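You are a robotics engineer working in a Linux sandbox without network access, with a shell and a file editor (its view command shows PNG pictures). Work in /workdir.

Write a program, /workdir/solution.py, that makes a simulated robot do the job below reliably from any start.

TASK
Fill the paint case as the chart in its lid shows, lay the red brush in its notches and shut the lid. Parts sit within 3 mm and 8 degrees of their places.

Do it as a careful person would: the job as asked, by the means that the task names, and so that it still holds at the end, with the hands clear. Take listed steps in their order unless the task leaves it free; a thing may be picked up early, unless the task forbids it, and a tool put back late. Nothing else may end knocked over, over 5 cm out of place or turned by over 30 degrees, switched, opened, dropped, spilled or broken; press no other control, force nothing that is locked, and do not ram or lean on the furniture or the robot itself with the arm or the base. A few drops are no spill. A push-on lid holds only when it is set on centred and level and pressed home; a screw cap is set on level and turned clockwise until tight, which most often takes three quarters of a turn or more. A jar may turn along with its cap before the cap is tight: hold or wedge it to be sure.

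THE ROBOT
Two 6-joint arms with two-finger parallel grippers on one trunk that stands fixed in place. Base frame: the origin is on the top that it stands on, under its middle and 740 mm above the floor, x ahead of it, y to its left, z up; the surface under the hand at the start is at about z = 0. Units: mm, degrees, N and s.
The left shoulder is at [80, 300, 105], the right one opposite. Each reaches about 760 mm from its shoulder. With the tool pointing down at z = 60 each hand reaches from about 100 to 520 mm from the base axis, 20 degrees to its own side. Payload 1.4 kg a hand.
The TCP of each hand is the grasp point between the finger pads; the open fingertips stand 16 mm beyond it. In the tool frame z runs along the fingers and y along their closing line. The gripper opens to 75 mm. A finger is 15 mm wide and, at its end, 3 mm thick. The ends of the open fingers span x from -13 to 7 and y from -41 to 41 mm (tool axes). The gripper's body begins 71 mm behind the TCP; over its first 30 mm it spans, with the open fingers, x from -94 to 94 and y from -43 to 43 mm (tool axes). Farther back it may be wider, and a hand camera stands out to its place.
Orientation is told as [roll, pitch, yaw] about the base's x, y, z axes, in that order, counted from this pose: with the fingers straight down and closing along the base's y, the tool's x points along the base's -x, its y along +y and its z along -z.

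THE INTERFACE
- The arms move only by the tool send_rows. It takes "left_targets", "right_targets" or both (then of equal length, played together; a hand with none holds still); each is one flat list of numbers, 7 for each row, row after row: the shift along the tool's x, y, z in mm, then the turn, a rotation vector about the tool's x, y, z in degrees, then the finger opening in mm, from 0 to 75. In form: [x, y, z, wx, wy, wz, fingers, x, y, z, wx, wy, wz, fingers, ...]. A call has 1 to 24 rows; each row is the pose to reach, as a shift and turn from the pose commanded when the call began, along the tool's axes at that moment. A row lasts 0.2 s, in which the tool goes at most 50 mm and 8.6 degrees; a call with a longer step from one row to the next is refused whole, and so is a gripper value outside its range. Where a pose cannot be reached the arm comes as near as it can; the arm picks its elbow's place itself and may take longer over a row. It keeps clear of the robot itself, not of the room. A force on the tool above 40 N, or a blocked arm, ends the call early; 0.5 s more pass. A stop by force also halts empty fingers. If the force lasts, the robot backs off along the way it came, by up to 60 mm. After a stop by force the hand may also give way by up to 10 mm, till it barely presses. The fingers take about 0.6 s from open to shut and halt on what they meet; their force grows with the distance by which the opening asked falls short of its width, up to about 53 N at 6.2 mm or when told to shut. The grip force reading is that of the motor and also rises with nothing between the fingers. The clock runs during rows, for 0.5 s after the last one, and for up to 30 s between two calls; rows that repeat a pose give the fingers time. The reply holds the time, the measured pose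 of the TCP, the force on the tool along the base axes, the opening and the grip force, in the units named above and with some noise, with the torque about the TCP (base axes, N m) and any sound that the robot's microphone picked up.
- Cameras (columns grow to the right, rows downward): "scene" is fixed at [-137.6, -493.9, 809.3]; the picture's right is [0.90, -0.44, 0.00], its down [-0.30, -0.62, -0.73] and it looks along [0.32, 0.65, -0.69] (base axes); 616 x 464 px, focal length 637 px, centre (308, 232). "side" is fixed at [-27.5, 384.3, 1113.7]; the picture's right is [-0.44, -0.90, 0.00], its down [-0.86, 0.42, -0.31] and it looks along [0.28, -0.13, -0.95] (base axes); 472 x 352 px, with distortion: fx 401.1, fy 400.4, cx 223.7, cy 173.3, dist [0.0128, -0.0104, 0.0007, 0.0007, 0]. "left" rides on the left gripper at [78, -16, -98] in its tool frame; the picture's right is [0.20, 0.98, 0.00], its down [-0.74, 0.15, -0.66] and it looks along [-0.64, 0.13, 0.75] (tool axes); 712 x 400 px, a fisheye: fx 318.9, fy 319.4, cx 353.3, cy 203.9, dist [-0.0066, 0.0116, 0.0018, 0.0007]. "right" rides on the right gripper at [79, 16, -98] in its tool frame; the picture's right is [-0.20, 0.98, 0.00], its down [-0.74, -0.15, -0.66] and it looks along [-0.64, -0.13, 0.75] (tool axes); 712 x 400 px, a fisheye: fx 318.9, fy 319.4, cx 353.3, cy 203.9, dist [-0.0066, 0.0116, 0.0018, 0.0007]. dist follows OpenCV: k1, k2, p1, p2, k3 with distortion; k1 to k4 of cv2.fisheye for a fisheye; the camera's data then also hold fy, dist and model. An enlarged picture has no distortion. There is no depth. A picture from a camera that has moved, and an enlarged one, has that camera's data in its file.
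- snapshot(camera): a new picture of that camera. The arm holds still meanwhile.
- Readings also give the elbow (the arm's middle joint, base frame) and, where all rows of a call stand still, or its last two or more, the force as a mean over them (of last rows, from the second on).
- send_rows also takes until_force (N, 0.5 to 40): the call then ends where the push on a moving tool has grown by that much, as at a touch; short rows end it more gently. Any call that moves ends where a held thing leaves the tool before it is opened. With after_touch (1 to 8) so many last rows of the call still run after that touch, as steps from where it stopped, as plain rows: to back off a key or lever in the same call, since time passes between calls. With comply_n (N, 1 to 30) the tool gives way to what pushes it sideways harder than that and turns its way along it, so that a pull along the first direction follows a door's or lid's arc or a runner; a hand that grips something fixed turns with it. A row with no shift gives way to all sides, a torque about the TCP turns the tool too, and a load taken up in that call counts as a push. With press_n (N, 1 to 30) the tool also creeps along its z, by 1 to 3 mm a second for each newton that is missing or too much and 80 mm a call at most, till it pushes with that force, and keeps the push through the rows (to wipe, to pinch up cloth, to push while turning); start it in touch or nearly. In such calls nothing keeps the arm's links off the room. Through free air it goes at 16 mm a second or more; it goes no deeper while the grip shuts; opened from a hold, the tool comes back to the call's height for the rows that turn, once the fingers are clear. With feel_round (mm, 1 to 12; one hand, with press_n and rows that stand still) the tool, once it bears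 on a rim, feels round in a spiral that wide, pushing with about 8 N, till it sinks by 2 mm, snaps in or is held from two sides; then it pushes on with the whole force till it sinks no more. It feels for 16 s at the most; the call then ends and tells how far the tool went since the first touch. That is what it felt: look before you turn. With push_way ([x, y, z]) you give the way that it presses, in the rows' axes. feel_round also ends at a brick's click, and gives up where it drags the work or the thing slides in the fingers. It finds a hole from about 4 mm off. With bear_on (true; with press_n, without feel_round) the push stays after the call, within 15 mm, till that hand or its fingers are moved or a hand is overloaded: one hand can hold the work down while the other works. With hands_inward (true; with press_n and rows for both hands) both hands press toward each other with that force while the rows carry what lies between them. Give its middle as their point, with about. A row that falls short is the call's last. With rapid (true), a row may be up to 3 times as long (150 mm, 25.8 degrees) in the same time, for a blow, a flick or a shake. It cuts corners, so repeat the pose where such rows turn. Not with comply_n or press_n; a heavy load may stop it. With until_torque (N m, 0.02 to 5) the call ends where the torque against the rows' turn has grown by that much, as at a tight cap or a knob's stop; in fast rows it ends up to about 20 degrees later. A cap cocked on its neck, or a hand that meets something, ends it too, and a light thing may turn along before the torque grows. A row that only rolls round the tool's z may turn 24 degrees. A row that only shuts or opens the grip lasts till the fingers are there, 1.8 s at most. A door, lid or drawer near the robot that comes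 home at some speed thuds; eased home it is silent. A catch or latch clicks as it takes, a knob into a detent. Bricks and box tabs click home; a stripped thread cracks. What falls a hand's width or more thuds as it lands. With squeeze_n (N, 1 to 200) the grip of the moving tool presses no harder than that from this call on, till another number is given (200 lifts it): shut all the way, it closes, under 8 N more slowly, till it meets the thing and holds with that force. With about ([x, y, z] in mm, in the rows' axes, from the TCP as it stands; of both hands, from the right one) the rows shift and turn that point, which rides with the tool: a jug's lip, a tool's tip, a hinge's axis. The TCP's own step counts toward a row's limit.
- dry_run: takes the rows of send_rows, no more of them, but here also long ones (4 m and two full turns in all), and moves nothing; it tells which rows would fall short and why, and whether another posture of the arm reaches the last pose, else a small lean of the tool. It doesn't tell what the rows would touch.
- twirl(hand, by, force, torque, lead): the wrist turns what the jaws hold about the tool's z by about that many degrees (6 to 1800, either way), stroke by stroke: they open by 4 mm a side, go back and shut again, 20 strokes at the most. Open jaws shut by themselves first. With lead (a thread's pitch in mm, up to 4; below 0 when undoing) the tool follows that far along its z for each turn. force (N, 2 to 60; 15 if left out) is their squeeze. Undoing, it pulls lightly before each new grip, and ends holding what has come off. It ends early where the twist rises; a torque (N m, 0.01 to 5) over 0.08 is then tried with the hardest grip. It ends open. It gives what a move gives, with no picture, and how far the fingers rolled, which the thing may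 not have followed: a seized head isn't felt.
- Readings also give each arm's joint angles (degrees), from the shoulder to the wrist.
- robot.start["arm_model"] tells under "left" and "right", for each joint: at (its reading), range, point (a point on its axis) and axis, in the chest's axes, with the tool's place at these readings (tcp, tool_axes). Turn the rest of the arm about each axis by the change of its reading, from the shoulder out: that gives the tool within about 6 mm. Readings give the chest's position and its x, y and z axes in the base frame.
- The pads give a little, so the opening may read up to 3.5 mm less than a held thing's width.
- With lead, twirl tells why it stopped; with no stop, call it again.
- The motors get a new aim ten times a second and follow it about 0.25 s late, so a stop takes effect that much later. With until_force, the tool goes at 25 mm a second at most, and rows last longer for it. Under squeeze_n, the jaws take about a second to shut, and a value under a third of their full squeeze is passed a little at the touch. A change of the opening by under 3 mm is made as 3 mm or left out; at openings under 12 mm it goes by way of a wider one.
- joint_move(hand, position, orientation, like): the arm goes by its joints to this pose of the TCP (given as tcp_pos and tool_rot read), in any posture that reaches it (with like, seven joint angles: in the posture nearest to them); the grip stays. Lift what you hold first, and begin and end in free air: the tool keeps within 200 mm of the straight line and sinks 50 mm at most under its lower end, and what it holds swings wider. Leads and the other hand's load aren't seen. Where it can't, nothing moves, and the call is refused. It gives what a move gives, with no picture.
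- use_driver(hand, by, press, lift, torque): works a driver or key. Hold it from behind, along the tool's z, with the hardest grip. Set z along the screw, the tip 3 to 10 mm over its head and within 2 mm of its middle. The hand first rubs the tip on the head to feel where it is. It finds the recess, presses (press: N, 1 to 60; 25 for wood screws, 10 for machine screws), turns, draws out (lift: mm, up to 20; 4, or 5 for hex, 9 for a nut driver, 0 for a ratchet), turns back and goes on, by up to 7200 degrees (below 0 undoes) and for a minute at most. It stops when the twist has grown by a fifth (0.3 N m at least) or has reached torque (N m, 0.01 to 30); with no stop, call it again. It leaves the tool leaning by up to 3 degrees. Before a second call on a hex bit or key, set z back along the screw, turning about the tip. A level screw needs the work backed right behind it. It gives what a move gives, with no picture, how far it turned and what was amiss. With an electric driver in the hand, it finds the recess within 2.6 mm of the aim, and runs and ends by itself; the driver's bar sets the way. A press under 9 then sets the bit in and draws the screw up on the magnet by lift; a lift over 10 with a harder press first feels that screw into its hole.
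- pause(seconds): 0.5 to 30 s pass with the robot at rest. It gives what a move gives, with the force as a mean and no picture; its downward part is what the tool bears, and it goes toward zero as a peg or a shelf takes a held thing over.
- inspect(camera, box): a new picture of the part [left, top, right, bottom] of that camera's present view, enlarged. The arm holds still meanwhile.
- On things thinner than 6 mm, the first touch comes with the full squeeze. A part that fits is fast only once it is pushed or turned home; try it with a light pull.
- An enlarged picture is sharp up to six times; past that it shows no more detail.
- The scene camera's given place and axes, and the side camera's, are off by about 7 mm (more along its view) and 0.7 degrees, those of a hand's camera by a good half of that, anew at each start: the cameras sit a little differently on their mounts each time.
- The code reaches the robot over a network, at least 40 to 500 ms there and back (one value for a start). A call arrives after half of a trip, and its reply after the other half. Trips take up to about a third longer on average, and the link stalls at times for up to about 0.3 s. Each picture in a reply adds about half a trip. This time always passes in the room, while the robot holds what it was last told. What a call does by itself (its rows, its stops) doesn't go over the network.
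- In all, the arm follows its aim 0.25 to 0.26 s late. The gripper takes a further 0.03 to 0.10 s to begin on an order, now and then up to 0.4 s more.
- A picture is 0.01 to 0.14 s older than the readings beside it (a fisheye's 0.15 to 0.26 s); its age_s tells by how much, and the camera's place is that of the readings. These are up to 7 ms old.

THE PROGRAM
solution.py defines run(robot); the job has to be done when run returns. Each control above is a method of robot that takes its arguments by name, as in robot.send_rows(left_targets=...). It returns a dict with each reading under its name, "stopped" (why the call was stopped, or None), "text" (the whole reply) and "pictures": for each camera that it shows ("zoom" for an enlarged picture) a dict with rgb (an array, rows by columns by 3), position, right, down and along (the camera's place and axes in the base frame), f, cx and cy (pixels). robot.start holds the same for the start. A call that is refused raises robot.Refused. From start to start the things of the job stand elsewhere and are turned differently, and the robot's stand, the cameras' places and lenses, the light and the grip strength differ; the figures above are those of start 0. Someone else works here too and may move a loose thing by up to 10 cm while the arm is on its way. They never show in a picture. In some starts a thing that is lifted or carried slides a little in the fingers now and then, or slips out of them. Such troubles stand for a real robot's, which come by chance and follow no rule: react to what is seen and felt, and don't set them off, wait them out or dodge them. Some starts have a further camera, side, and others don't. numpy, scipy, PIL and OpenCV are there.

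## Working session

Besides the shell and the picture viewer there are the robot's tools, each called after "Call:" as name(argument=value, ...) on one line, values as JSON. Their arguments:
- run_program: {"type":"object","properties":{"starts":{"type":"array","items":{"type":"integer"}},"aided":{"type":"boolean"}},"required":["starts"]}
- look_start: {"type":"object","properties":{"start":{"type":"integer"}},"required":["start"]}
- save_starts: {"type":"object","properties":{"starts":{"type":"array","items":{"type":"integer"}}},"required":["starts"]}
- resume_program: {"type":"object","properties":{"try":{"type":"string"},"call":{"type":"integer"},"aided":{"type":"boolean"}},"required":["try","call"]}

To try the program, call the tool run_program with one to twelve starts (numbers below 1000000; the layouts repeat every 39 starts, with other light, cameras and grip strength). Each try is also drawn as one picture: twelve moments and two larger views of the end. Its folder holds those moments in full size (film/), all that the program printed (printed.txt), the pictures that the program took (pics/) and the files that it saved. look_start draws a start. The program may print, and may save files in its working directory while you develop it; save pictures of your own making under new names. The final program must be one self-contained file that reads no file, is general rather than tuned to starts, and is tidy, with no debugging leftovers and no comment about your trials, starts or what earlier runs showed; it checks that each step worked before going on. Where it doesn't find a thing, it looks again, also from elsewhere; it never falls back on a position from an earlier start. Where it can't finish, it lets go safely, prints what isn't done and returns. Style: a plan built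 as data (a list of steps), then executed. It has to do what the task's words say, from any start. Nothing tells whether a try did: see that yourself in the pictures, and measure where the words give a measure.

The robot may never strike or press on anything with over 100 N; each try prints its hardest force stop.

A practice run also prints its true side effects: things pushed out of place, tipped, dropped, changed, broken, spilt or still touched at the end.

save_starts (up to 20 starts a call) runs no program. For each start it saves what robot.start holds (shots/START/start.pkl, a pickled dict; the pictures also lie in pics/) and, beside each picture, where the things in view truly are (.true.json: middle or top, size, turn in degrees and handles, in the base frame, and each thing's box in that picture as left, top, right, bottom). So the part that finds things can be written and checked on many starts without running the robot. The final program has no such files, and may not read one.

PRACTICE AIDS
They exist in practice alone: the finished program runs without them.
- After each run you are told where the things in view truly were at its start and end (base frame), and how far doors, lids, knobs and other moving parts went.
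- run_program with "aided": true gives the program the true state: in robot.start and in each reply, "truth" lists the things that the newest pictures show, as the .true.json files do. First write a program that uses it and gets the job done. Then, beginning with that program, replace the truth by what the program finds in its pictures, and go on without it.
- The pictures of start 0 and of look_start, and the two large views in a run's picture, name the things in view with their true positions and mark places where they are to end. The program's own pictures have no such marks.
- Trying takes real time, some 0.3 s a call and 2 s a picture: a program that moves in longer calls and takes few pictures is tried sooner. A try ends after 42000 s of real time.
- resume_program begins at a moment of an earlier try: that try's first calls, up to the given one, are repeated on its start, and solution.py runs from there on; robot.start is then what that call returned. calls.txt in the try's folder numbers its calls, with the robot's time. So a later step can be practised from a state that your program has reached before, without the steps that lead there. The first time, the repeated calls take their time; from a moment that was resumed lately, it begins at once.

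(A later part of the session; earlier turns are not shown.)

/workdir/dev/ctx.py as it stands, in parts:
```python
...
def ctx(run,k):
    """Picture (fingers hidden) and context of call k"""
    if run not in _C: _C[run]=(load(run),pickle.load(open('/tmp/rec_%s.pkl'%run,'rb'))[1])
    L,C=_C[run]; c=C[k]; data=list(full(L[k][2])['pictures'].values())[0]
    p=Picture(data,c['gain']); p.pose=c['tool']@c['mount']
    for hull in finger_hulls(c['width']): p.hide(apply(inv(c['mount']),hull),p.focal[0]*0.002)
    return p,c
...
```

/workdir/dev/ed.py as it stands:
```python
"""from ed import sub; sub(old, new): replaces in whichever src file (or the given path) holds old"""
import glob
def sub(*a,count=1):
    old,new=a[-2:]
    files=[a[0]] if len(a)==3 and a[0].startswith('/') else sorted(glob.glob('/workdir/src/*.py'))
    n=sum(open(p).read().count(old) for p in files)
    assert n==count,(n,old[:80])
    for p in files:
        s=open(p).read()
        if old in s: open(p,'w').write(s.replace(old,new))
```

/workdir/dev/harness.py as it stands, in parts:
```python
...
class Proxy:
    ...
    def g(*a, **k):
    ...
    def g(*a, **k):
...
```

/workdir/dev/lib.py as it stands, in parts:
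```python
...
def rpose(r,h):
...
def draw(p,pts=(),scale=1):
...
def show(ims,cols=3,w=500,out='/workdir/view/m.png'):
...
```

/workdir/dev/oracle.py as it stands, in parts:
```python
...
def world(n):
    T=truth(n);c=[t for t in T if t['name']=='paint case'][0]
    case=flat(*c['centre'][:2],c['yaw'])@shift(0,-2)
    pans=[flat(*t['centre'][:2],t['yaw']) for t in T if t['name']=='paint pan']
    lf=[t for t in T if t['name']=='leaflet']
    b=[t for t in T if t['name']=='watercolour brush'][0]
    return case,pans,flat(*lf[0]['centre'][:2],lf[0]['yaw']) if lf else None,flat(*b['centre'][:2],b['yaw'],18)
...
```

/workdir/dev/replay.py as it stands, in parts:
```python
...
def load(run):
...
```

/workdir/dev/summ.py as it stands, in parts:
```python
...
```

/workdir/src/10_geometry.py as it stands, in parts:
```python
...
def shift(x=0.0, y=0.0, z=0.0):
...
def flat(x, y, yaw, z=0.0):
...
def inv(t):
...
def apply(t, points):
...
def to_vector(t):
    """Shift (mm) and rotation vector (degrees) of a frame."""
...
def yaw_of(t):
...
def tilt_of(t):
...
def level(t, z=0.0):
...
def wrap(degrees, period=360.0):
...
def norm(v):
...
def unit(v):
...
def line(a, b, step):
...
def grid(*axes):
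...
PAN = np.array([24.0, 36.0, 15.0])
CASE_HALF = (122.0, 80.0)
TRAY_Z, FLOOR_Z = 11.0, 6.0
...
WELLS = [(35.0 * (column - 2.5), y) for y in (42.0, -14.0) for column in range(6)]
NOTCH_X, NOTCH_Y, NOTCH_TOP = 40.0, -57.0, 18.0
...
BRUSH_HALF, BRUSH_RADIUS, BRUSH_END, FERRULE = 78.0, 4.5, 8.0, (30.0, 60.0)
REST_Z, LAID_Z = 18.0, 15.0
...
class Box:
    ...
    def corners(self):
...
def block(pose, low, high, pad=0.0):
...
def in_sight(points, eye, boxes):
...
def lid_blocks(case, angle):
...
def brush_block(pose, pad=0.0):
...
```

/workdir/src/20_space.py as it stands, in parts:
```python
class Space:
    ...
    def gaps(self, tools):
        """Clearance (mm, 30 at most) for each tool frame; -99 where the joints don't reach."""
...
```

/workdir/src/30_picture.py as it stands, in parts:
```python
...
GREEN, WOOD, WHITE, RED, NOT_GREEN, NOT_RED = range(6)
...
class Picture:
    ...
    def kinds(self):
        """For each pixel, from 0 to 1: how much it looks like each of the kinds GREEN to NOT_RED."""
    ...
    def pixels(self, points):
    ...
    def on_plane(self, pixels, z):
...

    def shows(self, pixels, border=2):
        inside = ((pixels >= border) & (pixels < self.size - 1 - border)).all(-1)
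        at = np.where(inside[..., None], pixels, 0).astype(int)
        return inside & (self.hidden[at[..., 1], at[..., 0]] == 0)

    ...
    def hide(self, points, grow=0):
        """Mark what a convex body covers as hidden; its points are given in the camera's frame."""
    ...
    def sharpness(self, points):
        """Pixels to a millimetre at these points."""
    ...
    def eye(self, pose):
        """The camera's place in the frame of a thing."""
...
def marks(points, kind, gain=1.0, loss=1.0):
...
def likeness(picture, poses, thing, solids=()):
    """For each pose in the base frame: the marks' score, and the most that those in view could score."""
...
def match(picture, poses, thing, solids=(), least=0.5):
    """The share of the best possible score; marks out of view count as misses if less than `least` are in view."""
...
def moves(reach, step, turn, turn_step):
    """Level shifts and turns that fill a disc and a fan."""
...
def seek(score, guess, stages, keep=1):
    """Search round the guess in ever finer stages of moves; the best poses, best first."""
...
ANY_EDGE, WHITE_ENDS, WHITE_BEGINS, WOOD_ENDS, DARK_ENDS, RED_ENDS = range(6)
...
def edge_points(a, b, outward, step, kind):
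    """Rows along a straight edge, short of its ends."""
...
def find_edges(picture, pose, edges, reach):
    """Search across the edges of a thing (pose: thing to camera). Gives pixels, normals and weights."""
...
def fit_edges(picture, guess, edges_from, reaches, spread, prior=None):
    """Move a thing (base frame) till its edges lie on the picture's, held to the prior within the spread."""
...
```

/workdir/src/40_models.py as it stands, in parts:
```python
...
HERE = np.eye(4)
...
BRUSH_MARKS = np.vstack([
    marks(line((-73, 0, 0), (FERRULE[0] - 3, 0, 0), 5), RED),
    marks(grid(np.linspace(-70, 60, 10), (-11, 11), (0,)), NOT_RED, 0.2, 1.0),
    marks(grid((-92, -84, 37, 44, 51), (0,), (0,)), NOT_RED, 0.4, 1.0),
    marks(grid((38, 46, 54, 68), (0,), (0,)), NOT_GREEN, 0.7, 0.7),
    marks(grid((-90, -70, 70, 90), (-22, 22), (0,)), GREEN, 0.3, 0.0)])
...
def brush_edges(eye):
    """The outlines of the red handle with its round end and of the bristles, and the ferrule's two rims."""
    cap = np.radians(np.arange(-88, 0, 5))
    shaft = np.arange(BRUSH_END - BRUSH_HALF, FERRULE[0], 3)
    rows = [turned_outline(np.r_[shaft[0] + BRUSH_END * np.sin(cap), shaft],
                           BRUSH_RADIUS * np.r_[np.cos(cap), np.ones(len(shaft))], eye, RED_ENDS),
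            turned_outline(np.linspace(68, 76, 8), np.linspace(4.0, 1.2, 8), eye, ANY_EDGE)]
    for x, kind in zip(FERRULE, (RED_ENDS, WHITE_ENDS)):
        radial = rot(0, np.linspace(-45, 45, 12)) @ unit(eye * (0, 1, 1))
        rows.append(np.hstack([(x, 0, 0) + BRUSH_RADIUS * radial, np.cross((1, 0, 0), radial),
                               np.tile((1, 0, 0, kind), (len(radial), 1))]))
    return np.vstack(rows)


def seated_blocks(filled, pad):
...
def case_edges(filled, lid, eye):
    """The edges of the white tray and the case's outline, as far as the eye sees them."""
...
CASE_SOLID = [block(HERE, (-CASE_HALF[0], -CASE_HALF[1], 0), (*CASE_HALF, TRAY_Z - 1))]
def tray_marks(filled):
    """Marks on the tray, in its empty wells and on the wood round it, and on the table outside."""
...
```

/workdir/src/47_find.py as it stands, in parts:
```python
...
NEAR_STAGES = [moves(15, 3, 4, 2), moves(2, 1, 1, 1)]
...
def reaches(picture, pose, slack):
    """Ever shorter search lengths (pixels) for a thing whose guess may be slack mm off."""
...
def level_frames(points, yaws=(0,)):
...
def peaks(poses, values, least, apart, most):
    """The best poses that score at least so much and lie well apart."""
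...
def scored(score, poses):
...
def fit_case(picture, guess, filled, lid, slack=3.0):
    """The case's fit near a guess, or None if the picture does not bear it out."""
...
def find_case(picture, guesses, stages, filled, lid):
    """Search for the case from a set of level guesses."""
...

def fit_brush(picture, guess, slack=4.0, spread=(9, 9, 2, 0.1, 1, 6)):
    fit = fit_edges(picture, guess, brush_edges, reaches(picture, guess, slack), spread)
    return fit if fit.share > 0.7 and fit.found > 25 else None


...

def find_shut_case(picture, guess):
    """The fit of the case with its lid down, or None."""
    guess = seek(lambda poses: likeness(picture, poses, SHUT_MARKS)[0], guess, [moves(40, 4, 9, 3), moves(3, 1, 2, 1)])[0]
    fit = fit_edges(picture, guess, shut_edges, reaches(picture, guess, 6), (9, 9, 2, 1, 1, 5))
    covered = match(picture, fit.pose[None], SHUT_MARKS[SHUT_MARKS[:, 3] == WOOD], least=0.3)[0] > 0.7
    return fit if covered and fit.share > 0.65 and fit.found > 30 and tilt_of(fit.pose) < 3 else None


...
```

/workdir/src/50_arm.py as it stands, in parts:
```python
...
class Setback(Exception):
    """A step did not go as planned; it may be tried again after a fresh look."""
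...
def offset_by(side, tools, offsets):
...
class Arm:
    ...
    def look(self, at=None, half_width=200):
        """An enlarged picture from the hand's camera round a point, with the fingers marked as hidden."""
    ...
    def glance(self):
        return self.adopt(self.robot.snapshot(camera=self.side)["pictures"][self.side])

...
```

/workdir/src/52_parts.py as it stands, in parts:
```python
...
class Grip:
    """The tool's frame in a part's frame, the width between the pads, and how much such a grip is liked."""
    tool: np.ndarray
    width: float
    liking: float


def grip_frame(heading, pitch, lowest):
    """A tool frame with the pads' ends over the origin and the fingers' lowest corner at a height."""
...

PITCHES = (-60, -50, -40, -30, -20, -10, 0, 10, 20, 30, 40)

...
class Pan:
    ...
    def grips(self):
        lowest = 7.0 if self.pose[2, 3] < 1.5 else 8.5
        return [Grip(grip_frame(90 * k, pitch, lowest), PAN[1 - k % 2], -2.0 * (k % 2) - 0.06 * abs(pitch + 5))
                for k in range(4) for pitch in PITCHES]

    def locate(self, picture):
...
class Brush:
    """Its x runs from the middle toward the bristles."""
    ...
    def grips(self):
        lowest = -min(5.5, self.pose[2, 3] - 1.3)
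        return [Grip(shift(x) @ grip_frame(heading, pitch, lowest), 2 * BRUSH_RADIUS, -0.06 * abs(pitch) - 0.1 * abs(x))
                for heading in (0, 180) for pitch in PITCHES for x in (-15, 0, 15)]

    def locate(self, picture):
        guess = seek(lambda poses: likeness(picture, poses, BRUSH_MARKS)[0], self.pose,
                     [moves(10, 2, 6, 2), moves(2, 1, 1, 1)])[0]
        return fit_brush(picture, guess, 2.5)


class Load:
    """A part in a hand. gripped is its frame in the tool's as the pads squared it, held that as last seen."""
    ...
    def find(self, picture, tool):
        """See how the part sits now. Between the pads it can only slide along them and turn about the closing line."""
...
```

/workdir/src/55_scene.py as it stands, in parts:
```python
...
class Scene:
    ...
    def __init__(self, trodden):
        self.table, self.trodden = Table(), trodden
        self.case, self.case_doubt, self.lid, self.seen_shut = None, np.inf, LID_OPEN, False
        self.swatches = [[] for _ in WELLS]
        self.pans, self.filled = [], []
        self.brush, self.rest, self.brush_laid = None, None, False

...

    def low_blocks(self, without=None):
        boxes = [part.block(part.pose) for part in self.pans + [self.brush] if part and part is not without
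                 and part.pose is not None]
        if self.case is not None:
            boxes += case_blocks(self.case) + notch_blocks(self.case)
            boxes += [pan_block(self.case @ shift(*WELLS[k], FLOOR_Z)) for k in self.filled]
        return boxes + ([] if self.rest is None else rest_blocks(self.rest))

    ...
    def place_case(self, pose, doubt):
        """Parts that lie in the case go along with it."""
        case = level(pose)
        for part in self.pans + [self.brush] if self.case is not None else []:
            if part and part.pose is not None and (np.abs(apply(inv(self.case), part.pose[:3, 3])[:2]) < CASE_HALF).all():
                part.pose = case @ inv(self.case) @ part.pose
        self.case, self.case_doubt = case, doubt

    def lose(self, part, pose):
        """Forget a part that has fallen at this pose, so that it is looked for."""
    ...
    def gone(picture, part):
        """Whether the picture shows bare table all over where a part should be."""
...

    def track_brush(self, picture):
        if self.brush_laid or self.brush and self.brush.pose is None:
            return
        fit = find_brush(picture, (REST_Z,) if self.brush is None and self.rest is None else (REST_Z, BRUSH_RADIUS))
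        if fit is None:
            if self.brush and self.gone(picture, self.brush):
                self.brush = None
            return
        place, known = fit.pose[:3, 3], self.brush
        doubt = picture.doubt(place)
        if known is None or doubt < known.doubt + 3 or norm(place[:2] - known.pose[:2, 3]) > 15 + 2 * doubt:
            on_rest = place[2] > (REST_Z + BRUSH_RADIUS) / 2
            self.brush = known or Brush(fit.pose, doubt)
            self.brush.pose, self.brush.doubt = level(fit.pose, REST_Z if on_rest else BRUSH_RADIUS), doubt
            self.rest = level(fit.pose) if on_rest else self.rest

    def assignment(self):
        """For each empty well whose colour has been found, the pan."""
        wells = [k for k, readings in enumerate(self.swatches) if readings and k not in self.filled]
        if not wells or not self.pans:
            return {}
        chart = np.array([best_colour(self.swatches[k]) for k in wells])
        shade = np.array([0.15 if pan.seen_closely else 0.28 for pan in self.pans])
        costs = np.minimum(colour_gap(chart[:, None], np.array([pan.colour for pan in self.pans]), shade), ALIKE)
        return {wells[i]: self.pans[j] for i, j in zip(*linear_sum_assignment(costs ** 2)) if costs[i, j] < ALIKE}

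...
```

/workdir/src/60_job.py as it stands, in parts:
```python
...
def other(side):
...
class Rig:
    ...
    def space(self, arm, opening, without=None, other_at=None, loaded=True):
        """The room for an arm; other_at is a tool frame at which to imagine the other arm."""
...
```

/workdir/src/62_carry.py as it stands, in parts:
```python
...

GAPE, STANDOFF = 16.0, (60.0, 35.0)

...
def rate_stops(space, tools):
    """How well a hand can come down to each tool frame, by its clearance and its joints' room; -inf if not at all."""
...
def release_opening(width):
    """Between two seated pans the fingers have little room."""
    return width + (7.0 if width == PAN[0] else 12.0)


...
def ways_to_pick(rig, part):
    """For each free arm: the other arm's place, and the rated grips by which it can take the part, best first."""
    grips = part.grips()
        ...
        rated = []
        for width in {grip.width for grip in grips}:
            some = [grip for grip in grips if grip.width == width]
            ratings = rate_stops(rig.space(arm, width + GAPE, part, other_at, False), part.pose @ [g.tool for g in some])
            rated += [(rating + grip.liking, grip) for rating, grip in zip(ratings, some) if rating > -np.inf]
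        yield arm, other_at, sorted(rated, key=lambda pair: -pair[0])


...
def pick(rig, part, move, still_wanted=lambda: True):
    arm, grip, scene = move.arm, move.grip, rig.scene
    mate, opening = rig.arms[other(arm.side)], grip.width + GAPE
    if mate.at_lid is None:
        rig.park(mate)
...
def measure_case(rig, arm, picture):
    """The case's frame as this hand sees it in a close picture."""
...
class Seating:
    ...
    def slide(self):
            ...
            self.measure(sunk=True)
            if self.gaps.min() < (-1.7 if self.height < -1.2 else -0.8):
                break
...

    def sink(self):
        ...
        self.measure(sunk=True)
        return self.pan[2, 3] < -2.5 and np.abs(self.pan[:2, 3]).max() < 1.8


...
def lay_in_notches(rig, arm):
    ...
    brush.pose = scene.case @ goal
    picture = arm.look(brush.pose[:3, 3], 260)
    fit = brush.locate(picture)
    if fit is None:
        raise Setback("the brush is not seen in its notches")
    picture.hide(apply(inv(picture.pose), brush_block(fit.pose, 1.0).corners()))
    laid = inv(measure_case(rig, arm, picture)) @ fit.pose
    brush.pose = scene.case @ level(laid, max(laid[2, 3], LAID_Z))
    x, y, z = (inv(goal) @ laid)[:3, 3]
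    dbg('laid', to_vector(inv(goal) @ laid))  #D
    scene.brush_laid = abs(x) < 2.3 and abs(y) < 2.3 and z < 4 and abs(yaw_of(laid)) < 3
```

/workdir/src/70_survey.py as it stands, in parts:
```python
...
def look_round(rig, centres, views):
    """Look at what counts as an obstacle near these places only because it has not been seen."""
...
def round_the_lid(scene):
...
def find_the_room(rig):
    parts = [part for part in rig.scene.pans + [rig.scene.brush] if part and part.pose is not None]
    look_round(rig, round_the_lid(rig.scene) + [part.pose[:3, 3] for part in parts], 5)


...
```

View /workdir/view/m.png

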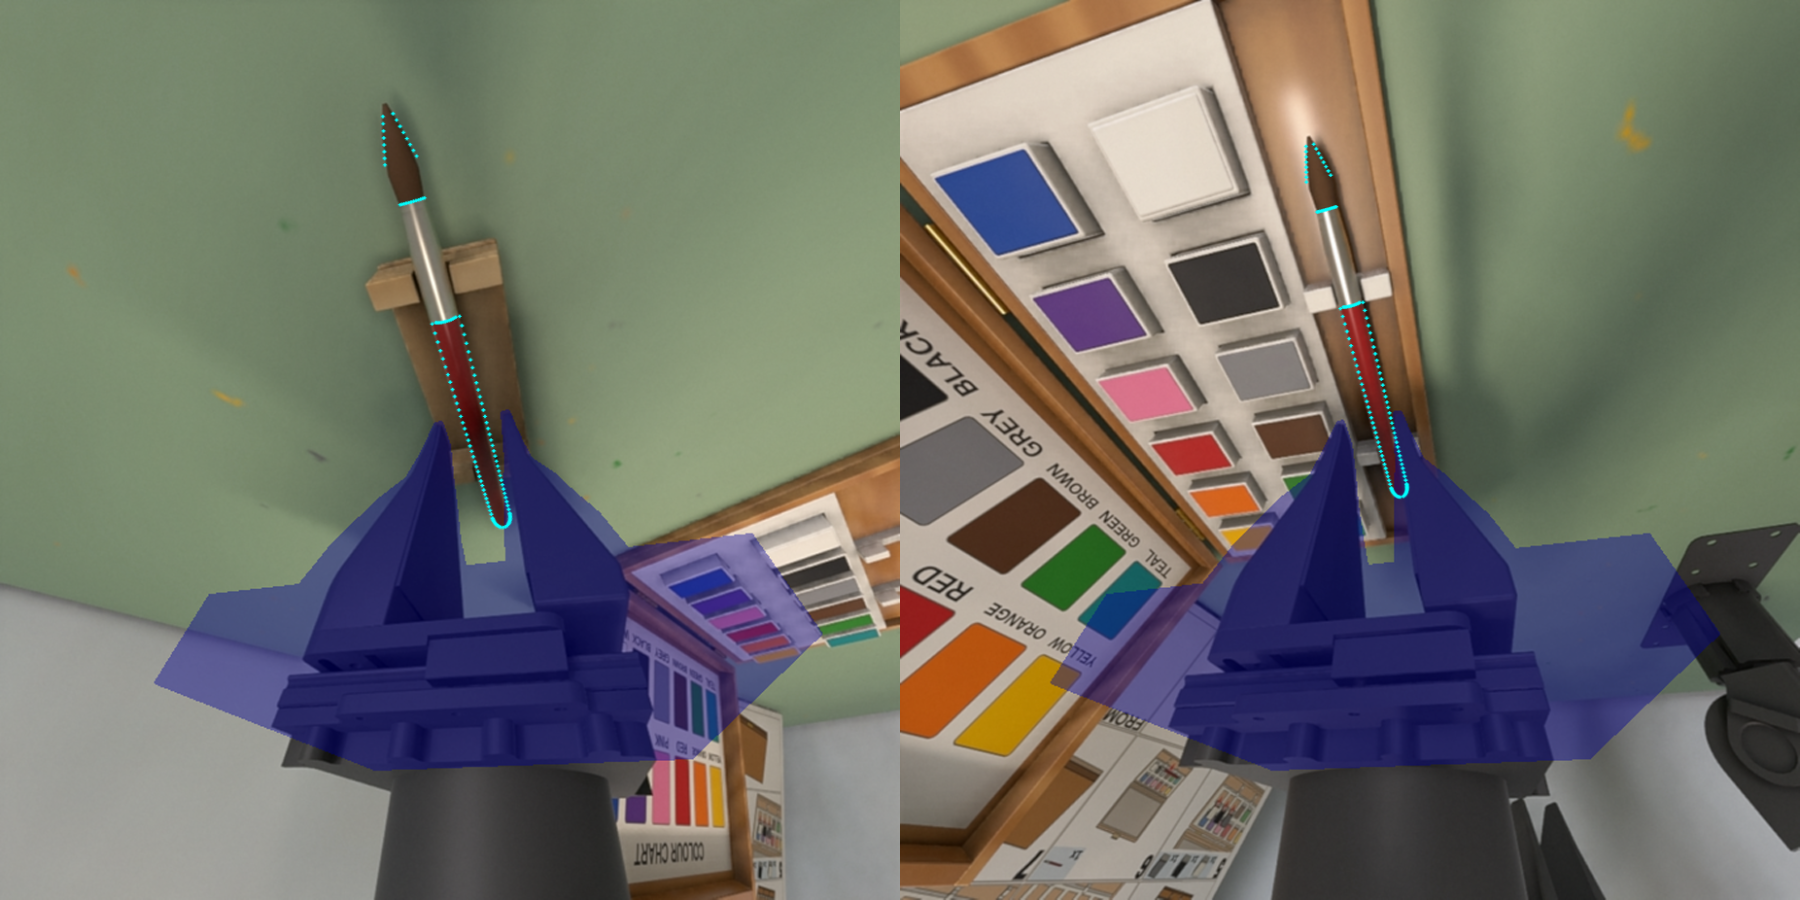

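```bash
cd /workdir/dev; python - <<'EOF'
from ed import sub
sub("BRUSH_RADIUS * np.r_[np.cos(cap), np.ones(len(shaft))], eye, RED_ENDS)","(BRUSH_RADIUS - 0.3) * np.r_[np.cos(cap), np.ones(len(shaft))], eye, RED_ENDS)")
s=open('/workdir/src/47_find.py').read()
a=s.index('def fit_brush('); b=s.index('def find_shut_case(')
s=s[:a]+'''def fit_brush(picture, guess, slack=4.0, height_spread=2.0):
    spread = (9, 9, height_spread, 0.1, height_spread / 2, 6)
    fit = fit_edges(picture, guess, brush_edges, reaches(picture, guess, slack), spread)
    return fit if fit.share > 0.58 and fit.found > 25 else None


def find_brush(picture, height):
    """The fit of a brush that lies level at about this height, or None."""
    def score(poses):
        return match(picture, poses, BRUSH_MARKS, least=0.8)

    places = picture.on_plane(np.argwhere((picture.kinds[RED] > 0.7) & (picture.hidden == 0))[:, ::-1], height)
    places = np.unique(np.round(places[picture.sharpness(places) > 0.42] / (5, 5, 0.5)) * (5, 5, 0.5), axis=0)
    poses, fits = level_frames(places, range(0, 360, 6)) @ shift((BRUSH_HALF - FERRULE[0]) / 2), []
    for pose in peaks(poses, scored(score, poses), 0.45, 60, 2):
        fit = fit_brush(picture, seek(score, pose, [moves(5, 1, 4, 1)])[0])
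        if fit:
            fits.append((score(fit.pose[None])[0] + fit.share, fit))
    rating, fit = max(fits, key=lambda rated: rated[0], default=(0, None))
    return fit if rating > 1.35 else None


'''+s[b:]
open('/workdir/src/47_find.py','w').write(s)
sub('''    def shows(self, pixels, border=2):''','''    def at_height(self, pose, z):
        """The level frame at this height of a thing that looks as if it were at the pose."""
        way = self.pose[:3, 3] - pose[:3, 3]
        return level(shift(*way * (z - pose[2, 3]) / way[2]) @ pose, z)

    def shows(self, pixels, border=2):''')
sub('''        guess = seek(lambda poses: likeness(picture, poses, BRUSH_MARKS)[0], self.pose,
                     [moves(10, 2, 6, 2), moves(2, 1, 1, 1)])[0]
        return fit_brush(picture, guess, 2.5)
''','''        guesses = [seek(lambda poses: likeness(picture, poses, BRUSH_MARKS)[0], picture.at_height(self.pose, z),
                        [moves(12, 2, 6, 2), moves(2, 1, 1, 1)])[0] for z in (REST_Z, 11.0, BRUSH_RADIUS)]
        fits = [fit_brush(picture, guess, 2.5, 4.0) for guess in guesses]
        return max(filter(None, fits), key=lambda fit: fit.found * fit.share, default=None)
''')
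s=open('/workdir/src/55_scene.py').read()
a=s.index('    def track_brush('); b=s.index('    def assignment(')
s=s[:a]+'''    def track_brush(self, picture):
        """The brush is taken to lie on its rest till a hand has had it."""
        known = self.brush
        if self.brush_laid or known and known.pose is None:
            self.brush_height = BRUSH_RADIUS
            return
        fit = find_brush(picture, self.brush_height)
        if fit is None:
            self.brush = None if known and self.gone(picture, known) else known
            return
        pose = picture.at_height(fit.pose, LAID_Z if self.in_case(fit.pose) else self.brush_height)
        doubt = picture.doubt(pose[:3, 3])
        whole = picture.shows(picture.pixels(apply(pose, [(x, 0, 0) for x in (-BRUSH_HALF, *FERRULE)]))).all()
        if known is None or norm(pose[:2, 3] - known.pose[:2, 3]) > (15 + 2 * doubt if whole else 70) or (
                whole and doubt < known.doubt + 3):
            self.brush = known or Brush(pose, doubt)
            self.brush.pose, self.brush.doubt = pose, doubt
            self.rest = level(pose) if pose[2, 3] == REST_Z else self.rest

'''+s[b:]
open('/workdir/src/55_scene.py','w').write(s)
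sub("        self.brush, self.rest, self.brush_laid = None, None, False","        self.brush, self.rest, self.brush_height, self.brush_laid = None, None, REST_Z, False")
sub('''        for part in self.pans + [self.brush] if self.case is not None else []:
            if part and part.pose is not None and (np.abs(apply(inv(self.case), part.pose[:3, 3])[:2]) < CASE_HALF).all():
                part.pose = case @ inv(self.case) @ part.pose
''','''        for part in self.lying():
            if self.in_case(part.pose):
                part.pose = case @ inv(self.case) @ part.pose
''')
sub('''    def low_blocks(self, without=None):
        boxes = [part.block(part.pose) for part in self.pans + [self.brush] if part and part is not without
                 and part.pose is not None]
''','''    def lying(self):
        """The loose parts that no hand holds."""
        return [part for part in self.pans + [self.brush] if part and part.pose is not None]

    def in_case(self, pose):
        return self.case is not None and (np.abs(apply(inv(self.case), pose[:3, 3])[:2]) < CASE_HALF).all()

    def low_blocks(self, without=None):
        boxes = [part.block(part.pose) for part in self.lying() if part is not without]
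''')
sub('''    parts = [part for part in rig.scene.pans + [rig.scene.brush] if part and part.pose is not None]
    look_round(rig, round_the_lid(rig.scene) + [part.pose[:3, 3] for part in parts], 5)''','''    look_round(rig, round_the_lid(rig.scene) + [part.pose[:3, 3] for part in rig.scene.lying()], 5)''')
# gape
sub('''    """The tool's frame in a part's frame, the width between the pads, and how much such a grip is liked."""
    tool: np.ndarray
    width: float
''','''    """The tool's frame in a part's frame, the part's width, the opening to come down with, and how it is liked."""
    tool: np.ndarray
    width: float
    opening: float
''')
sub('''PITCHES = (-60''','''GAPE, NARROW_GAPE = 16.0, 7.0
PITCHES = (-60''')
sub("GAPE, STANDOFF = 16.0, (60.0, 35.0)","STANDOFF = (60.0, 35.0)")
sub('''        lowest = 7.0 if self.pose[2, 3] < 1.5 else 8.5
        return [Grip(grip_frame(90 * k, pitch, lowest), PAN[1 - k % 2], -2.0 * (k % 2) - 0.06 * abs(pitch + 5))
                for k in range(4) for pitch in PITCHES]
''','''        lowest, gape = (7.0, GAPE) if self.pose[2, 3] < 1.5 else (8.5, NARROW_GAPE)
        return [Grip(grip_frame(heading, pitch, lowest), width, width + gape, liking - 0.06 * abs(pitch - 5))
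                for headings, width, liking in (((0, 180), PAN[1], 0.0), ((90, 270), PAN[0], -2.0))
                for heading in headings for pitch in PITCHES]
''')
sub('''        lowest = -min(5.5, self.pose[2, 3] - 1.3)
        return [Grip(shift(x) @ grip_frame(heading, pitch, lowest), 2 * BRUSH_RADIUS, -0.06 * abs(pitch) - 0.1 * abs(x))
                for heading in (0, 180) for pitch in PITCHES for x in (-15, 0, 15)]
''','''        lowest, width = -min(5.0, self.pose[2, 3] - 1.2), 2 * BRUSH_RADIUS
        opening = width + (NARROW_GAPE if self.pose[2, 3] == LAID_Z else GAPE)
        return [Grip(shift(x) @ grip_frame(heading, pitch, lowest), width, opening, -0.06 * abs(pitch) - 0.1 * abs(x))
                for heading in (0, 180) for pitch in PITCHES for x in (-15, 0, 15)]
''')
sub('''        for width in {grip.width for grip in grips}:
            some = [grip for grip in grips if grip.width == width]
            ratings = rate_stops(rig.space(arm, width + GAPE, part, other_at, False), part.pose @ [g.tool for g in some])
''','''        for opening in {grip.opening for grip in grips}:
            some = [grip for grip in grips if grip.opening == opening]
            ratings = rate_stops(rig.space(arm, opening, part, other_at, False), part.pose @ [g.tool for g in some])
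''')
sub("    mate, opening = rig.arms[other(arm.side)], grip.width + GAPE","    mate, opening = rig.arms[other(arm.side)], grip.opening")
sub("    return width + (7.0 if width == PAN[0] else 12.0)","    return width + (12.0 if width == PAN[1] else NARROW_GAPE)")
sub('"""Between two seated pans the fingers have little room."""','"""Between two seated pans of a row, and beside the brush, the fingers have little room."""')
sub("            if self.gaps.min() < (-1.7 if self.height < -1.2 else -0.8):","            if self.gaps.min() < (-2.2 if self.height < -1.0 else -0.9):")
sub("np.abs(self.pan[:2, 3]).max() < 1.8","np.abs(self.pan[:2, 3]).max() < 2.8")
sub('''    picture = arm.look(brush.pose[:3, 3], 260)
    fit = brush.locate(picture)
    if fit is None:
        raise Setback("the brush is not seen in its notches")
    picture.hide(apply(inv(picture.pose), brush_block(fit.pose, 1.0).corners()))
    laid = inv(measure_case(rig, arm, picture)) @ fit.pose
    brush.pose = scene.case @ level(laid, max(laid[2, 3], LAID_Z))
    x, y, z = (inv(goal) @ laid)[:3, 3]
    dbg('laid', to_vector(inv(goal) @ laid))  #D
    scene.brush_laid = abs(x) < 2.3 and abs(y) < 2.3 and z < 4 and abs(yaw_of(laid)) < 3
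''','''    confirm_brush(rig, arm)


def confirm_brush(rig, arm):
    scene, brush = rig.scene, rig.scene.brush
    picture = arm.look(brush.pose[:3, 3], 260)
    fit = brush.locate(picture)
    if fit is None:
        scene.lose(brush, brush.pose)
        raise Setback("the brush is not seen in its notches")
    seen, hidden = inv(picture.pose) @ fit.pose, picture.hidden.copy()
    picture.hide(apply(seen, brush_block(HERE, 1.0).corners()))
    case, picture.hidden = measure_case(rig, arm, picture), hidden
    free = inv(case) @ picture.pose @ seen
    fit = fit_brush(picture, case @ level(free, LAID_Z), 3.0, 0.3)
    laid = free if fit is None else inv(case) @ fit.pose
    brush.pose = scene.case @ level(laid, LAID_Z)
    dbg('laid', to_vector(free), to_vector(laid))  #D
    scene.brush_laid = (norm(laid[:2, 3] - (0, NOTCH_Y)) < 2.2 and abs(yaw_of(laid)) < 3
                        and abs(free[2, 3] - LAID_Z) < 4 and tilt_of(free) < 3.5)
    if not scene.brush_laid:
        raise Setback("the brush does not lie right in its notches")
''')
EOF
cat > t13.py <<'EOF'
from ctx import *
p,c=ctx('20_6',562); b=Brush(c['case']@shift(0,NOTCH_Y,LAID_Z),3); fit=b.locate(p); print(fit.share,fit.found)
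h=p.hidden.copy(); p.hide(apply(inv(p.pose)@fit.pose,brush_block(HERE,1.0).corners()))
case=find_case(p,c['case'][None],NEAR_STAGES,c['filled'],112).pose; p.hidden=h
free=inv(case)@fit.pose; f=fit_brush(p,case@level(free,LAID_Z),3,.3); print(to_vector(free),to_vector(inv(case)@f.pose),f.share)
p,c=ctx('20_6',546); f=Brush(c['brush'],3).locate(p); print(to_vector(f.pose),f.share); true=f.pose
p,c=ctx('20_6',551); 
L=load('20_6'); r=L[548][2]; T=offset_by('right',rpose(r,'right'),np.array([0.,0.3,-0.1,-0.6,-1.5,1.2])); 
ld=Load(Brush(None,0),inv(T)@true,8); print('gripped',to_vector(ld.gripped))
dbg=print
for k in (554,556,558):
    p,c=ctx('20_6',k); ld.find(p,c['tool']); print(to_vector(ld.held))
e=brush_edges(p.eye(c['tool']@ld.held)); show([draw(p,[(apply(c['tool']@ld.held,e[:,:3]),(0,255,255))],1.3)],1,900)
# wide pictures
from summ import truth
for run in('20_6','20_9'):
    L=load(run); C=pickle.load(open('/tmp/rec_%s.pkl'%run,'rb'))[1]; out=[]
    for k in C:
        if L[k][0]!='snapshot' or C[k]['held'] is not None and C[k]['width']<15: continue
        t=[t for t in L[k][2].get('truth',[]) if t['name']=='watercolour brush']
        p,c=ctx(run,k); f=find_brush(p,REST_Z if k<560 or run=='20_9' else BRUSH_RADIUS)
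        if f is not None: out.append((k,*(np.round([norm(f.pose[:2,3]-t[0]['centre'][:2]),f.pose[2,3],wrap(yaw_of(f.pose)-t[0]['yaw']),100*f.share]).astype(int).tolist() if t else ['FALSE'])))
        elif t:
            B=flat(*t[0]['centre'][:2],t[0]['yaw'],18); P=apply(B,[(-78,0,0),(30,0,0),(60,0,0)])
            if p.shows(p.pixels(P)).all(): out.append((k,'miss',round(p.sharpness(P[1]),1)))
    print(run,out)
EOF
python t13.py
```

```text
Traceback (most recent call last):
  File "/workdir/dev/t13.py", line 2, in <module>
    p,c=ctx('20_6',562); b=Brush(c['case']@shift(0,NOTCH_Y,LAID_Z),3); fit=b.locate(p); print(fit.share,fit.found)
                                                                                              ^^^^^^^^^
AttributeError: 'NoneType' object has no attribute 'share'
```

```bash
cd /workdir/dev; python - <<'EOF'
from ctx import *
p,c=ctx('20_6',562); P=c['case']@shift(0,NOTCH_Y,LAID_Z); print(to_vector(P))
for z in (REST_Z,15,11,4.5):
    g=seek(lambda poses: likeness(p, poses, BRUSH_MARKS)[0], p.at_height(P,z),[moves(12, 2, 6, 2), moves(2, 1, 1, 1)])[0]
    for slack in (2.5,4):
        f=fit_edges(p,g,brush_edges,reaches(p,g,slack),(9,9,4,.1,2,6)); print(z,to_vector(inv(P)@g),to_vector(inv(P)@f.pose),f.share,f.found)
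EOF
```

```text
[286.51  16.21  15.    -0.    -0.   -93.09]
18.0 [ 5.49 -1.43  3.    0.    0.   -3.  ] [ 6.43 -1.11  0.18 -0.04 -1.41 -3.19] 0.36931184 42.10155
18.0 [ 5.49 -1.43  3.    0.    0.   -3.  ] [ 6.8   0.12  1.37 -0.07 -2.7  -1.97] 0.5326834 60.725906
15 [ 5.   -0.03  0.    0.    0.   -3.  ] [ 6.81  0.16  1.19 -0.07 -2.84 -2.  ] 0.53703666 61.759216
15 [ 5.   -0.03  0.    0.    0.   -3.  ] [ 6.53  0.38  1.2  -0.05 -1.7  -0.38] 0.84526706 92.97938
11 [ 5.04 -0.49 -4.    0.    0.   -4.  ] [ 4.17  0.   -9.   -0.07 -1.95 -3.59] 0.36208037 43.449642
11 [ 5.04 -0.49 -4.    0.    0.   -4.  ] [ 4.95  0.46 -5.98 -0.09 -2.45 -2.11] 0.4695652 54.0
4.5 [ -0.26   0.45 -10.5    0.     0.    -4.  ] [ -0.34   0.24 -14.34  -0.06  -1.72  -4.19] 0.31706184 38.364483
4.5 [ -0.26   0.45 -10.5    0.     0.    -4.  ] [ -2.2    0.89 -14.68  -0.07  -1.95  -2.92] 0.249131 28.899195
```

```bash
cd /workdir/dev; python - <<'EOF'
from ed import sub
sub('''    marks(line((-73, 0, 0), (FERRULE[0] - 3, 0, 0), 5), RED),
''','''    marks(line((-73, 0, 0), (FERRULE[0] - 3, 0, 0), 5), RED),
    marks(grid((-65, -55, 15, 25), (-3.2, 3.2), (0,)), RED, 0.3, 0.0),
''')
sub("fit_brush(picture, guess, 2.5, 4.0) for","fit_brush(picture, guess, 4.5, 4.0) for")
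EOF
python t13.py
```

```text
0.7387387 82.0Traceback (most recent call last):
  File "/workdir/dev/t13.py", line 4, in <module>
    case=find_case(p,c['case'][None],NEAR_STAGES,c['filled'],112).pose; p.hidden=h
         ^^^^^^^^^^^^^^^^^^^^^^^^^^^^^^^^^^^^^^^^^^^^^^^^^^^^^^^^^^^^^
AttributeError: 'NoneType' object has no attribute 'pose'
```

```bash
cd /workdir/dev; python - <<'EOF'
from ctx import *
p,c=ctx('20_6',562); filled=c['filled']
b=Brush(c['case']@shift(0,NOTCH_Y,LAID_Z),3); fit=b.locate(p)
for hide in (0,1):
    if hide: p.hide(apply(inv(p.pose)@fit.pose,brush_block(HERE,1.0).corners()))
    f=fit_edges(p,c['case'],lambda eye: case_edges(filled,112,eye),reaches(p,c['case'],5),[9]*6); print(f.share,f.found,f.shown,to_vector(inv(c['case'])@f.pose))
    thing, solids = tray_marks(filled), CASE_SOLID + lid_blocks(HERE, 112) + seated_blocks(filled, 1.0)
    thing = thing[(thing[:, 3] != WOOD) | (unit(p.eye(f.pose) - thing[:, :3])[:, 2] > 0.5)]
    print(match(p,f.pose[None],thing,solids,.15))
e=case_edges(filled,112,p.eye(f.pose)); fd,nr,w=find_edges(p,inv(p.pose)@f.pose,e,2); at=p.pixels(apply(f.pose,e[:,:3])); ok=(abs(((fd-at)*nr).sum(1))<1.2)&(w>.5)
show([draw(p,[(apply(f.pose,e[ok,:3]),(0,255,0)),(apply(f.pose,e[~ok&~np.isnan(w),:3]),(255,0,0))],1.5)],1,1000)
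EOF
```

```text
0.7487678 199.921 267 [-0.23 -0.41  1.17 -0.09  0.36  0.05]
[0.78]
0.7487678 199.921 267 [-0.23 -0.41  1.17 -0.09  0.36  0.05]
[0.95]
```

```bash
cd /workdir/dev; python - <<'EOF'
from ctx import *
p,c=ctx('20_6',562); filled=c['filled']
b=Brush(c['case']@shift(0,NOTCH_Y,LAID_Z),3); fit=b.locate(p)
for hide in (0,1):
    if hide: p.hide(apply(inv(p.pose)@fit.pose,brush_block(HERE,1.0).corners()))
    thing, solids = tray_marks(filled), CASE_SOLID + lid_blocks(HERE, 112)[:1]
    sc=lambda poses: likeness(p,poses,thing,solids)[0]
    print(sc(c['case'][None]))
    for g in seek(sc,c['case'][None],NEAR_STAGES,4):
        f=fit_edges(p,g,lambda eye: case_edges(filled,112,eye),reaches(p,g,5),[9]*6); print(to_vector(inv(c['case'])@g),sc(g[None]),f.share,f.found,f.shown,to_vector(inv(c['case'])@f.pose))
EOF
```

```text
[54.2]
[-3.  4.  0.  0.  0.  0.] [76.57] 0.5890263 161.3932 274 [-0.92  1.37 -0.31 -0.48  0.72  0.3 ]
[-1.  2.  0.  0.  0.  0.] [70.84] 0.74969137 200.91728 268 [-0.23 -0.41  1.18 -0.09  0.35  0.04]
[-5.  2.  0.  0.  0.  0.] [69.09] 0.596875 191.0 320 [-2.52  2.6  -3.13  1.34  0.41  0.24]
[4. 2. 0. 0. 0. 0.] [56.33] 0.35636362 98.0 275 [ 1.32  0.46  0.47 -0.23  1.52  1.07]
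[61.2]
[-2.  3.  0.  0.  0.  0.] [76.84] 0.585848 160.52234 274 [-0.84  1.32 -0.21 -0.57  0.69  0.29]
[-5.  3.  0.  0.  0.  0.] [69.75] 0.59133124 191.0 323 [-2.55  2.62 -3.17  1.36  0.4   0.23]
[4. 2. 0. 0. 0. 0.] [56.21] 0.35636362 98.0 275 [ 1.32  0.46  0.47 -0.23  1.52  1.07]
[-10.   3.   0.   0.   0.  -1.] [53.72] 0.47065246 128.95877 274 [-13.23   1.94  -1.6    0.47   0.44   0.27]
```

View /workdir/view/m.png

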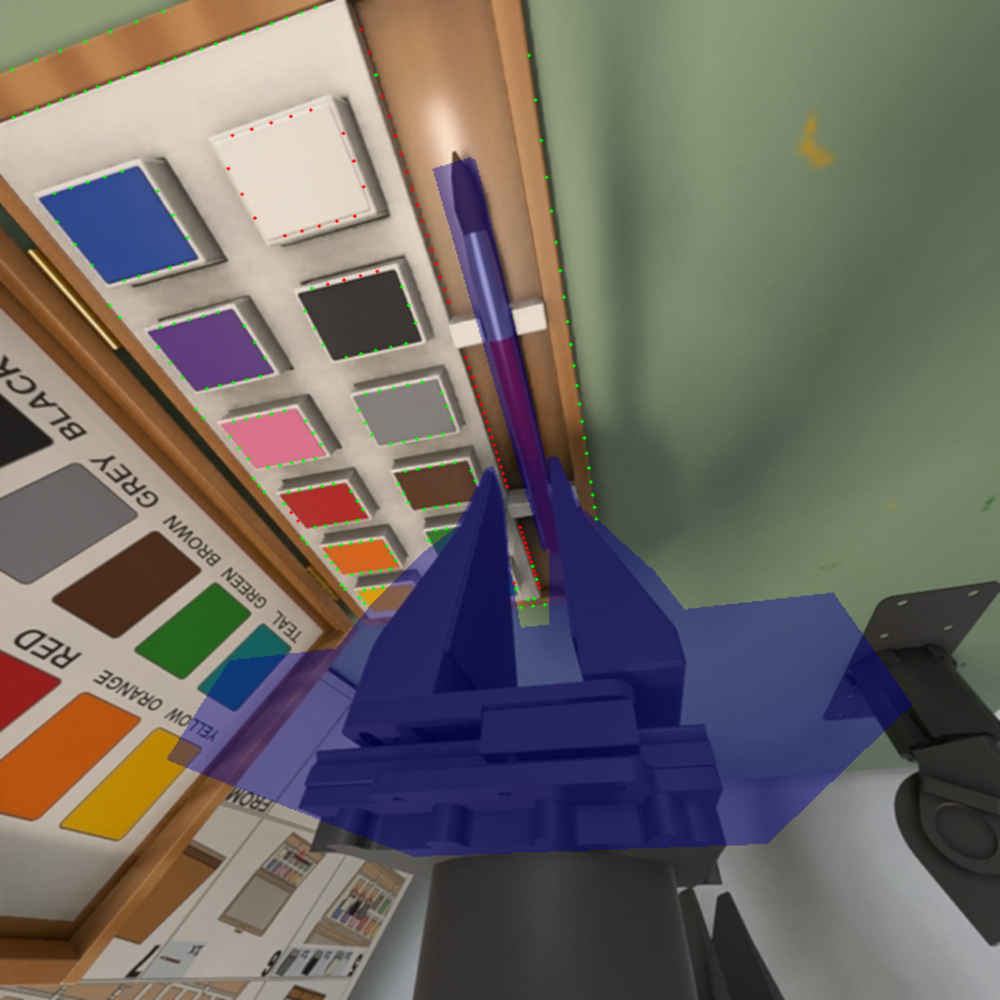

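```bash
cd /workdir/dev; cat > t14.py <<'EOF'
from ctx import *
"""regression of the case fit on recorded pictures, from disturbed guesses"""
rng=np.random.default_rng(1)
for run in sys.argv[2:]:
    L=load(run); OBS,C=pickle.load(open('/tmp/rec_%s.pkl'%run,'rb')); out=[]; t0=time.time()
    O={o['k']:o for o in OBS if o['caller']!='look_closely'}
    for k in sorted(O)[::int(sys.argv[1])]:
        if k not in C: continue
        p,c=ctx(run,k); true=c['tool']@O[k]['in_tool']
        if c['held'] is not None: p.hide(apply(inv(c['mount']),(brush_block if c['width']<15 else pan_block)(c['held'],1.5).corners()),1)
        filled=c['filled']+([len(c['filled'])] if c['held'] is None and L[k][0]=='inspect' and len(c['filled'])<12 else [])
        g=level(true)@flat(*rng.normal(0,(3,3,.8)),rng.normal(0,1))
        f=find_case(p,g[None],NEAR_STAGES,filled,c['lid'])
        P=apply(inv(true),c['tool'][:3,3]); P[:2]=np.clip(P[:2],-100,100); P[2]=11
        e=99 if f is None else norm(apply(f.pose,P)-apply(true,P))
        out.append((k,len(filled),e,0 if f is None else f.share,O[k]['share'],L[k][0]=='inspect'))
    o=np.array(out); print(run,len(o),'none',(o[:,2]==99).sum(),'share %.3f old %.3f'%(o[o[:,2]<99,3].mean(),o[:,4].mean()),'%.0fs'%(time.time()-t0)); print(o[o[:,2]>1.0])
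EOF
python t14.py 2 20_6 20_9 > /tmp/a.txt &
sleep 3; python - <<'EOF'
from ed import sub
sub("GREEN, WOOD, WHITE, RED, NOT_GREEN, NOT_RED = range(6)","GREEN, WOOD, WHITE, RED, NOT_GREEN, NOT_WHITE, NOT_RED = range(7)")
sub("1 - table, 1 - red]","1 - table, 1 - white, 1 - red]")
sub('''    z = FLOOR_Z if eye[1] < front else TRAY_Z
    rows.append(edge_points((-side, front, z), (side, front, z), (0, -1, 0), 4, WHITE_ENDS))
''','''    heights = (TRAY_Z, FLOOR_Z) if front - eye[1] > 0.15 * eye[2] else (TRAY_Z,)
    rows += [edge_points((-side, front, z), (side, front, z), (0, -1, 0), 4 * len(heights), WHITE_ENDS) for z in heights]
''')
sub('''    """Marks on the tray, in its empty wells and on the wood round it, and on the table outside."""''','''    """Marks on the tray, in its wells and on the wood round it, and on the table outside."""''')
sub('''    channel = grid((-100,''','''    paints = [np.r_[WELLS[k], FLOOR_Z + PAN[2] + 1.1] + at for k in filled for at in grid((-8, 8), (-14, 14), (0,))]
    channel = grid((-100,''')
sub("marks(wells, WOOD), marks(channel, WOOD),","marks(wells, WOOD), marks(paints, NOT_WHITE, 0.7, 0.3),\n                      marks(channel, WOOD),")
sub('''    thing, solids = tray_marks(filled), CASE_SOLID + lid_blocks(HERE, lid)[:1]

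''','''    thing, solids = tray_marks(filled), CASE_SOLID + lid_blocks(HERE, lid)[:1]
    thing = thing[in_sight(thing[:, :3], picture.eye(guesses[len(guesses) // 2]), seated_blocks(filled, 0.5))]

''')
sub('''    fits = [fit_case(picture, pose, filled, lid, 5.0) for pose in seek(score, guesses, stages, 4)]
''','''    starts = [*seek(score, guesses, stages, 4), *guesses[:len(guesses) == 1]]
    fits = [fit_case(picture, pose, filled, lid, 5.0) for pose in starts]
''')
EOF
python t14.py 2 20_6 20_9; wait; echo OLD; cat /tmp/a.txt
```

```text
20_6 103 none 0 share 0.884 old 0.874 81s
[[240.     7.     4.88   0.79   0.79   0.  ]
 [498.    11.     6.22   0.84   0.7    0.  ]
 [574.    12.     2.62   0.78   0.78   0.  ]
 [582.    12.     1.21   0.86   0.8    0.  ]
 [595.    12.     3.3    0.84   0.84   0.  ]
 [599.    12.     3.13   0.87   0.85   0.  ]]
20_9 127 none 1 share 0.881 old 0.879 88s
[[  0.     0.    99.     0.     0.86   0.  ]
 [250.     5.     1.13   0.69   0.67   0.  ]
 [370.     9.     1.1    0.79   0.78   0.  ]]
OLD
20_6 103 none 5 share 0.875 old 0.874 56s
[[370.    11.    99.     0.     0.84   1.  ]
 [374.    11.    99.     0.     0.85   1.  ]
 [389.    11.    99.     0.     0.77   1.  ]
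 [438.    11.    99.     0.     0.86   1.  ]
 [558.    12.    99.     0.     0.84   1.  ]
 [582.    12.     1.24   0.78   0.8    0.  ]]
20_9 127 none 1 share 0.878 old 0.879 73s
[[  0.     0.    99.     0.     0.86   0.  ]
 [515.    11.     1.05   0.63   0.63   0.  ]]
```

```bash
cd /workdir/dev; python t13.py
```

```text
0.7387387 82.0
[  3.47 -54.63   4.71   0.14  -0.1    0.28] [  6.28 -56.61  15.14   0.    -0.01   0.34] 0.7547003
[ 376.77 -279.32   17.57   -0.67   -0.35 -124.79] 0.8119658
gripped [ 11.6    0.    -0.4  180.    -0.    -0.37]
[  12.54   -0.18    0.16 -180.     -0.1    -0.14]
[  12.5    -0.18    0.24 -180.     -0.11   -0.27]
[  12.51   -0.21    0.82 -180.     -0.17   -1.16]
20_6 [(20, 8, 18, 2, 83), (51, 6, 15, 0, 96), (67, 5, 16, 0, 95), (127, 6, 16, 0, 97), (129, 6, 16, 0, 99), (167, 20, 17, -179, 77), (240, 6, 15, 0, 93), (247, 6, 16, 0, 97), (249, 9, 16, 0, 96), (265, 7, 16, 0, 98), (289, 4, 17, 0, 95), (296, 6, 18, 0, 94), (332, 18, 22, 1, 97), (393, 'miss', np.float64(0.9)), (442, 24, 16, 0, 94), (540, 6, 19, 0, 97), (542, 5, 20, 0, 99), (544, 4, 18, 0, 96), (564, 7, 5, 1, 77), (566, 53, 8, -180, 64), (568, 15, 8, 0, 86), (570, 53, 7, -179, 90), (572, 5, 6, 0, 85), (574, 60, 2, -180, 87), (576, 59, 6, -179, 76), (578, 15, 8, -2, 86), (580, 'miss', np.float64(1.0)), (582, 11, 6, 0, 84), (584, 13, 10, -1, 74), (587, 16, 7, 0, 93), (589, 42, 7, -179, 74), (591, 42, 6, -180, 70), (593, 15, 11, -2, 98), (595, 15, 6, -1, 82), (597, 20, 9, -3, 68), (599, 16, 6, -1, 74)]
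20_9 [(41, 3, 17, -1, 59), (55, 10, 17, 0, 64), (57, 'miss', np.float64(1.0)), (71, 13, 18, 0, 93), (73, 11, 18, 0, 94), (124, 15, 17, 2, 96), (146, 'miss', np.float64(0.5)), (150, 'miss', np.float64(0.5)), (169, 'miss', np.float64(0.5)), (183, 'miss', np.float64(1.0)), (199, 6, 17, 0, 97), (206, 10, 16, 0, 96), (283, 'miss', np.float64(0.6)), (314, 'miss', np.float64(1.0)), (316, 'miss', np.float64(0.8)), (343, 12, 16, 0, 95), (361, 12, 18, 1, 98), (363, 10, 17, 1, 70), (370, 14, 17, 1, 97), (517, 15, 18, 0, 98), (623, 13, 17, 1, 95), (712, 47, 18, -179, 86)]
```

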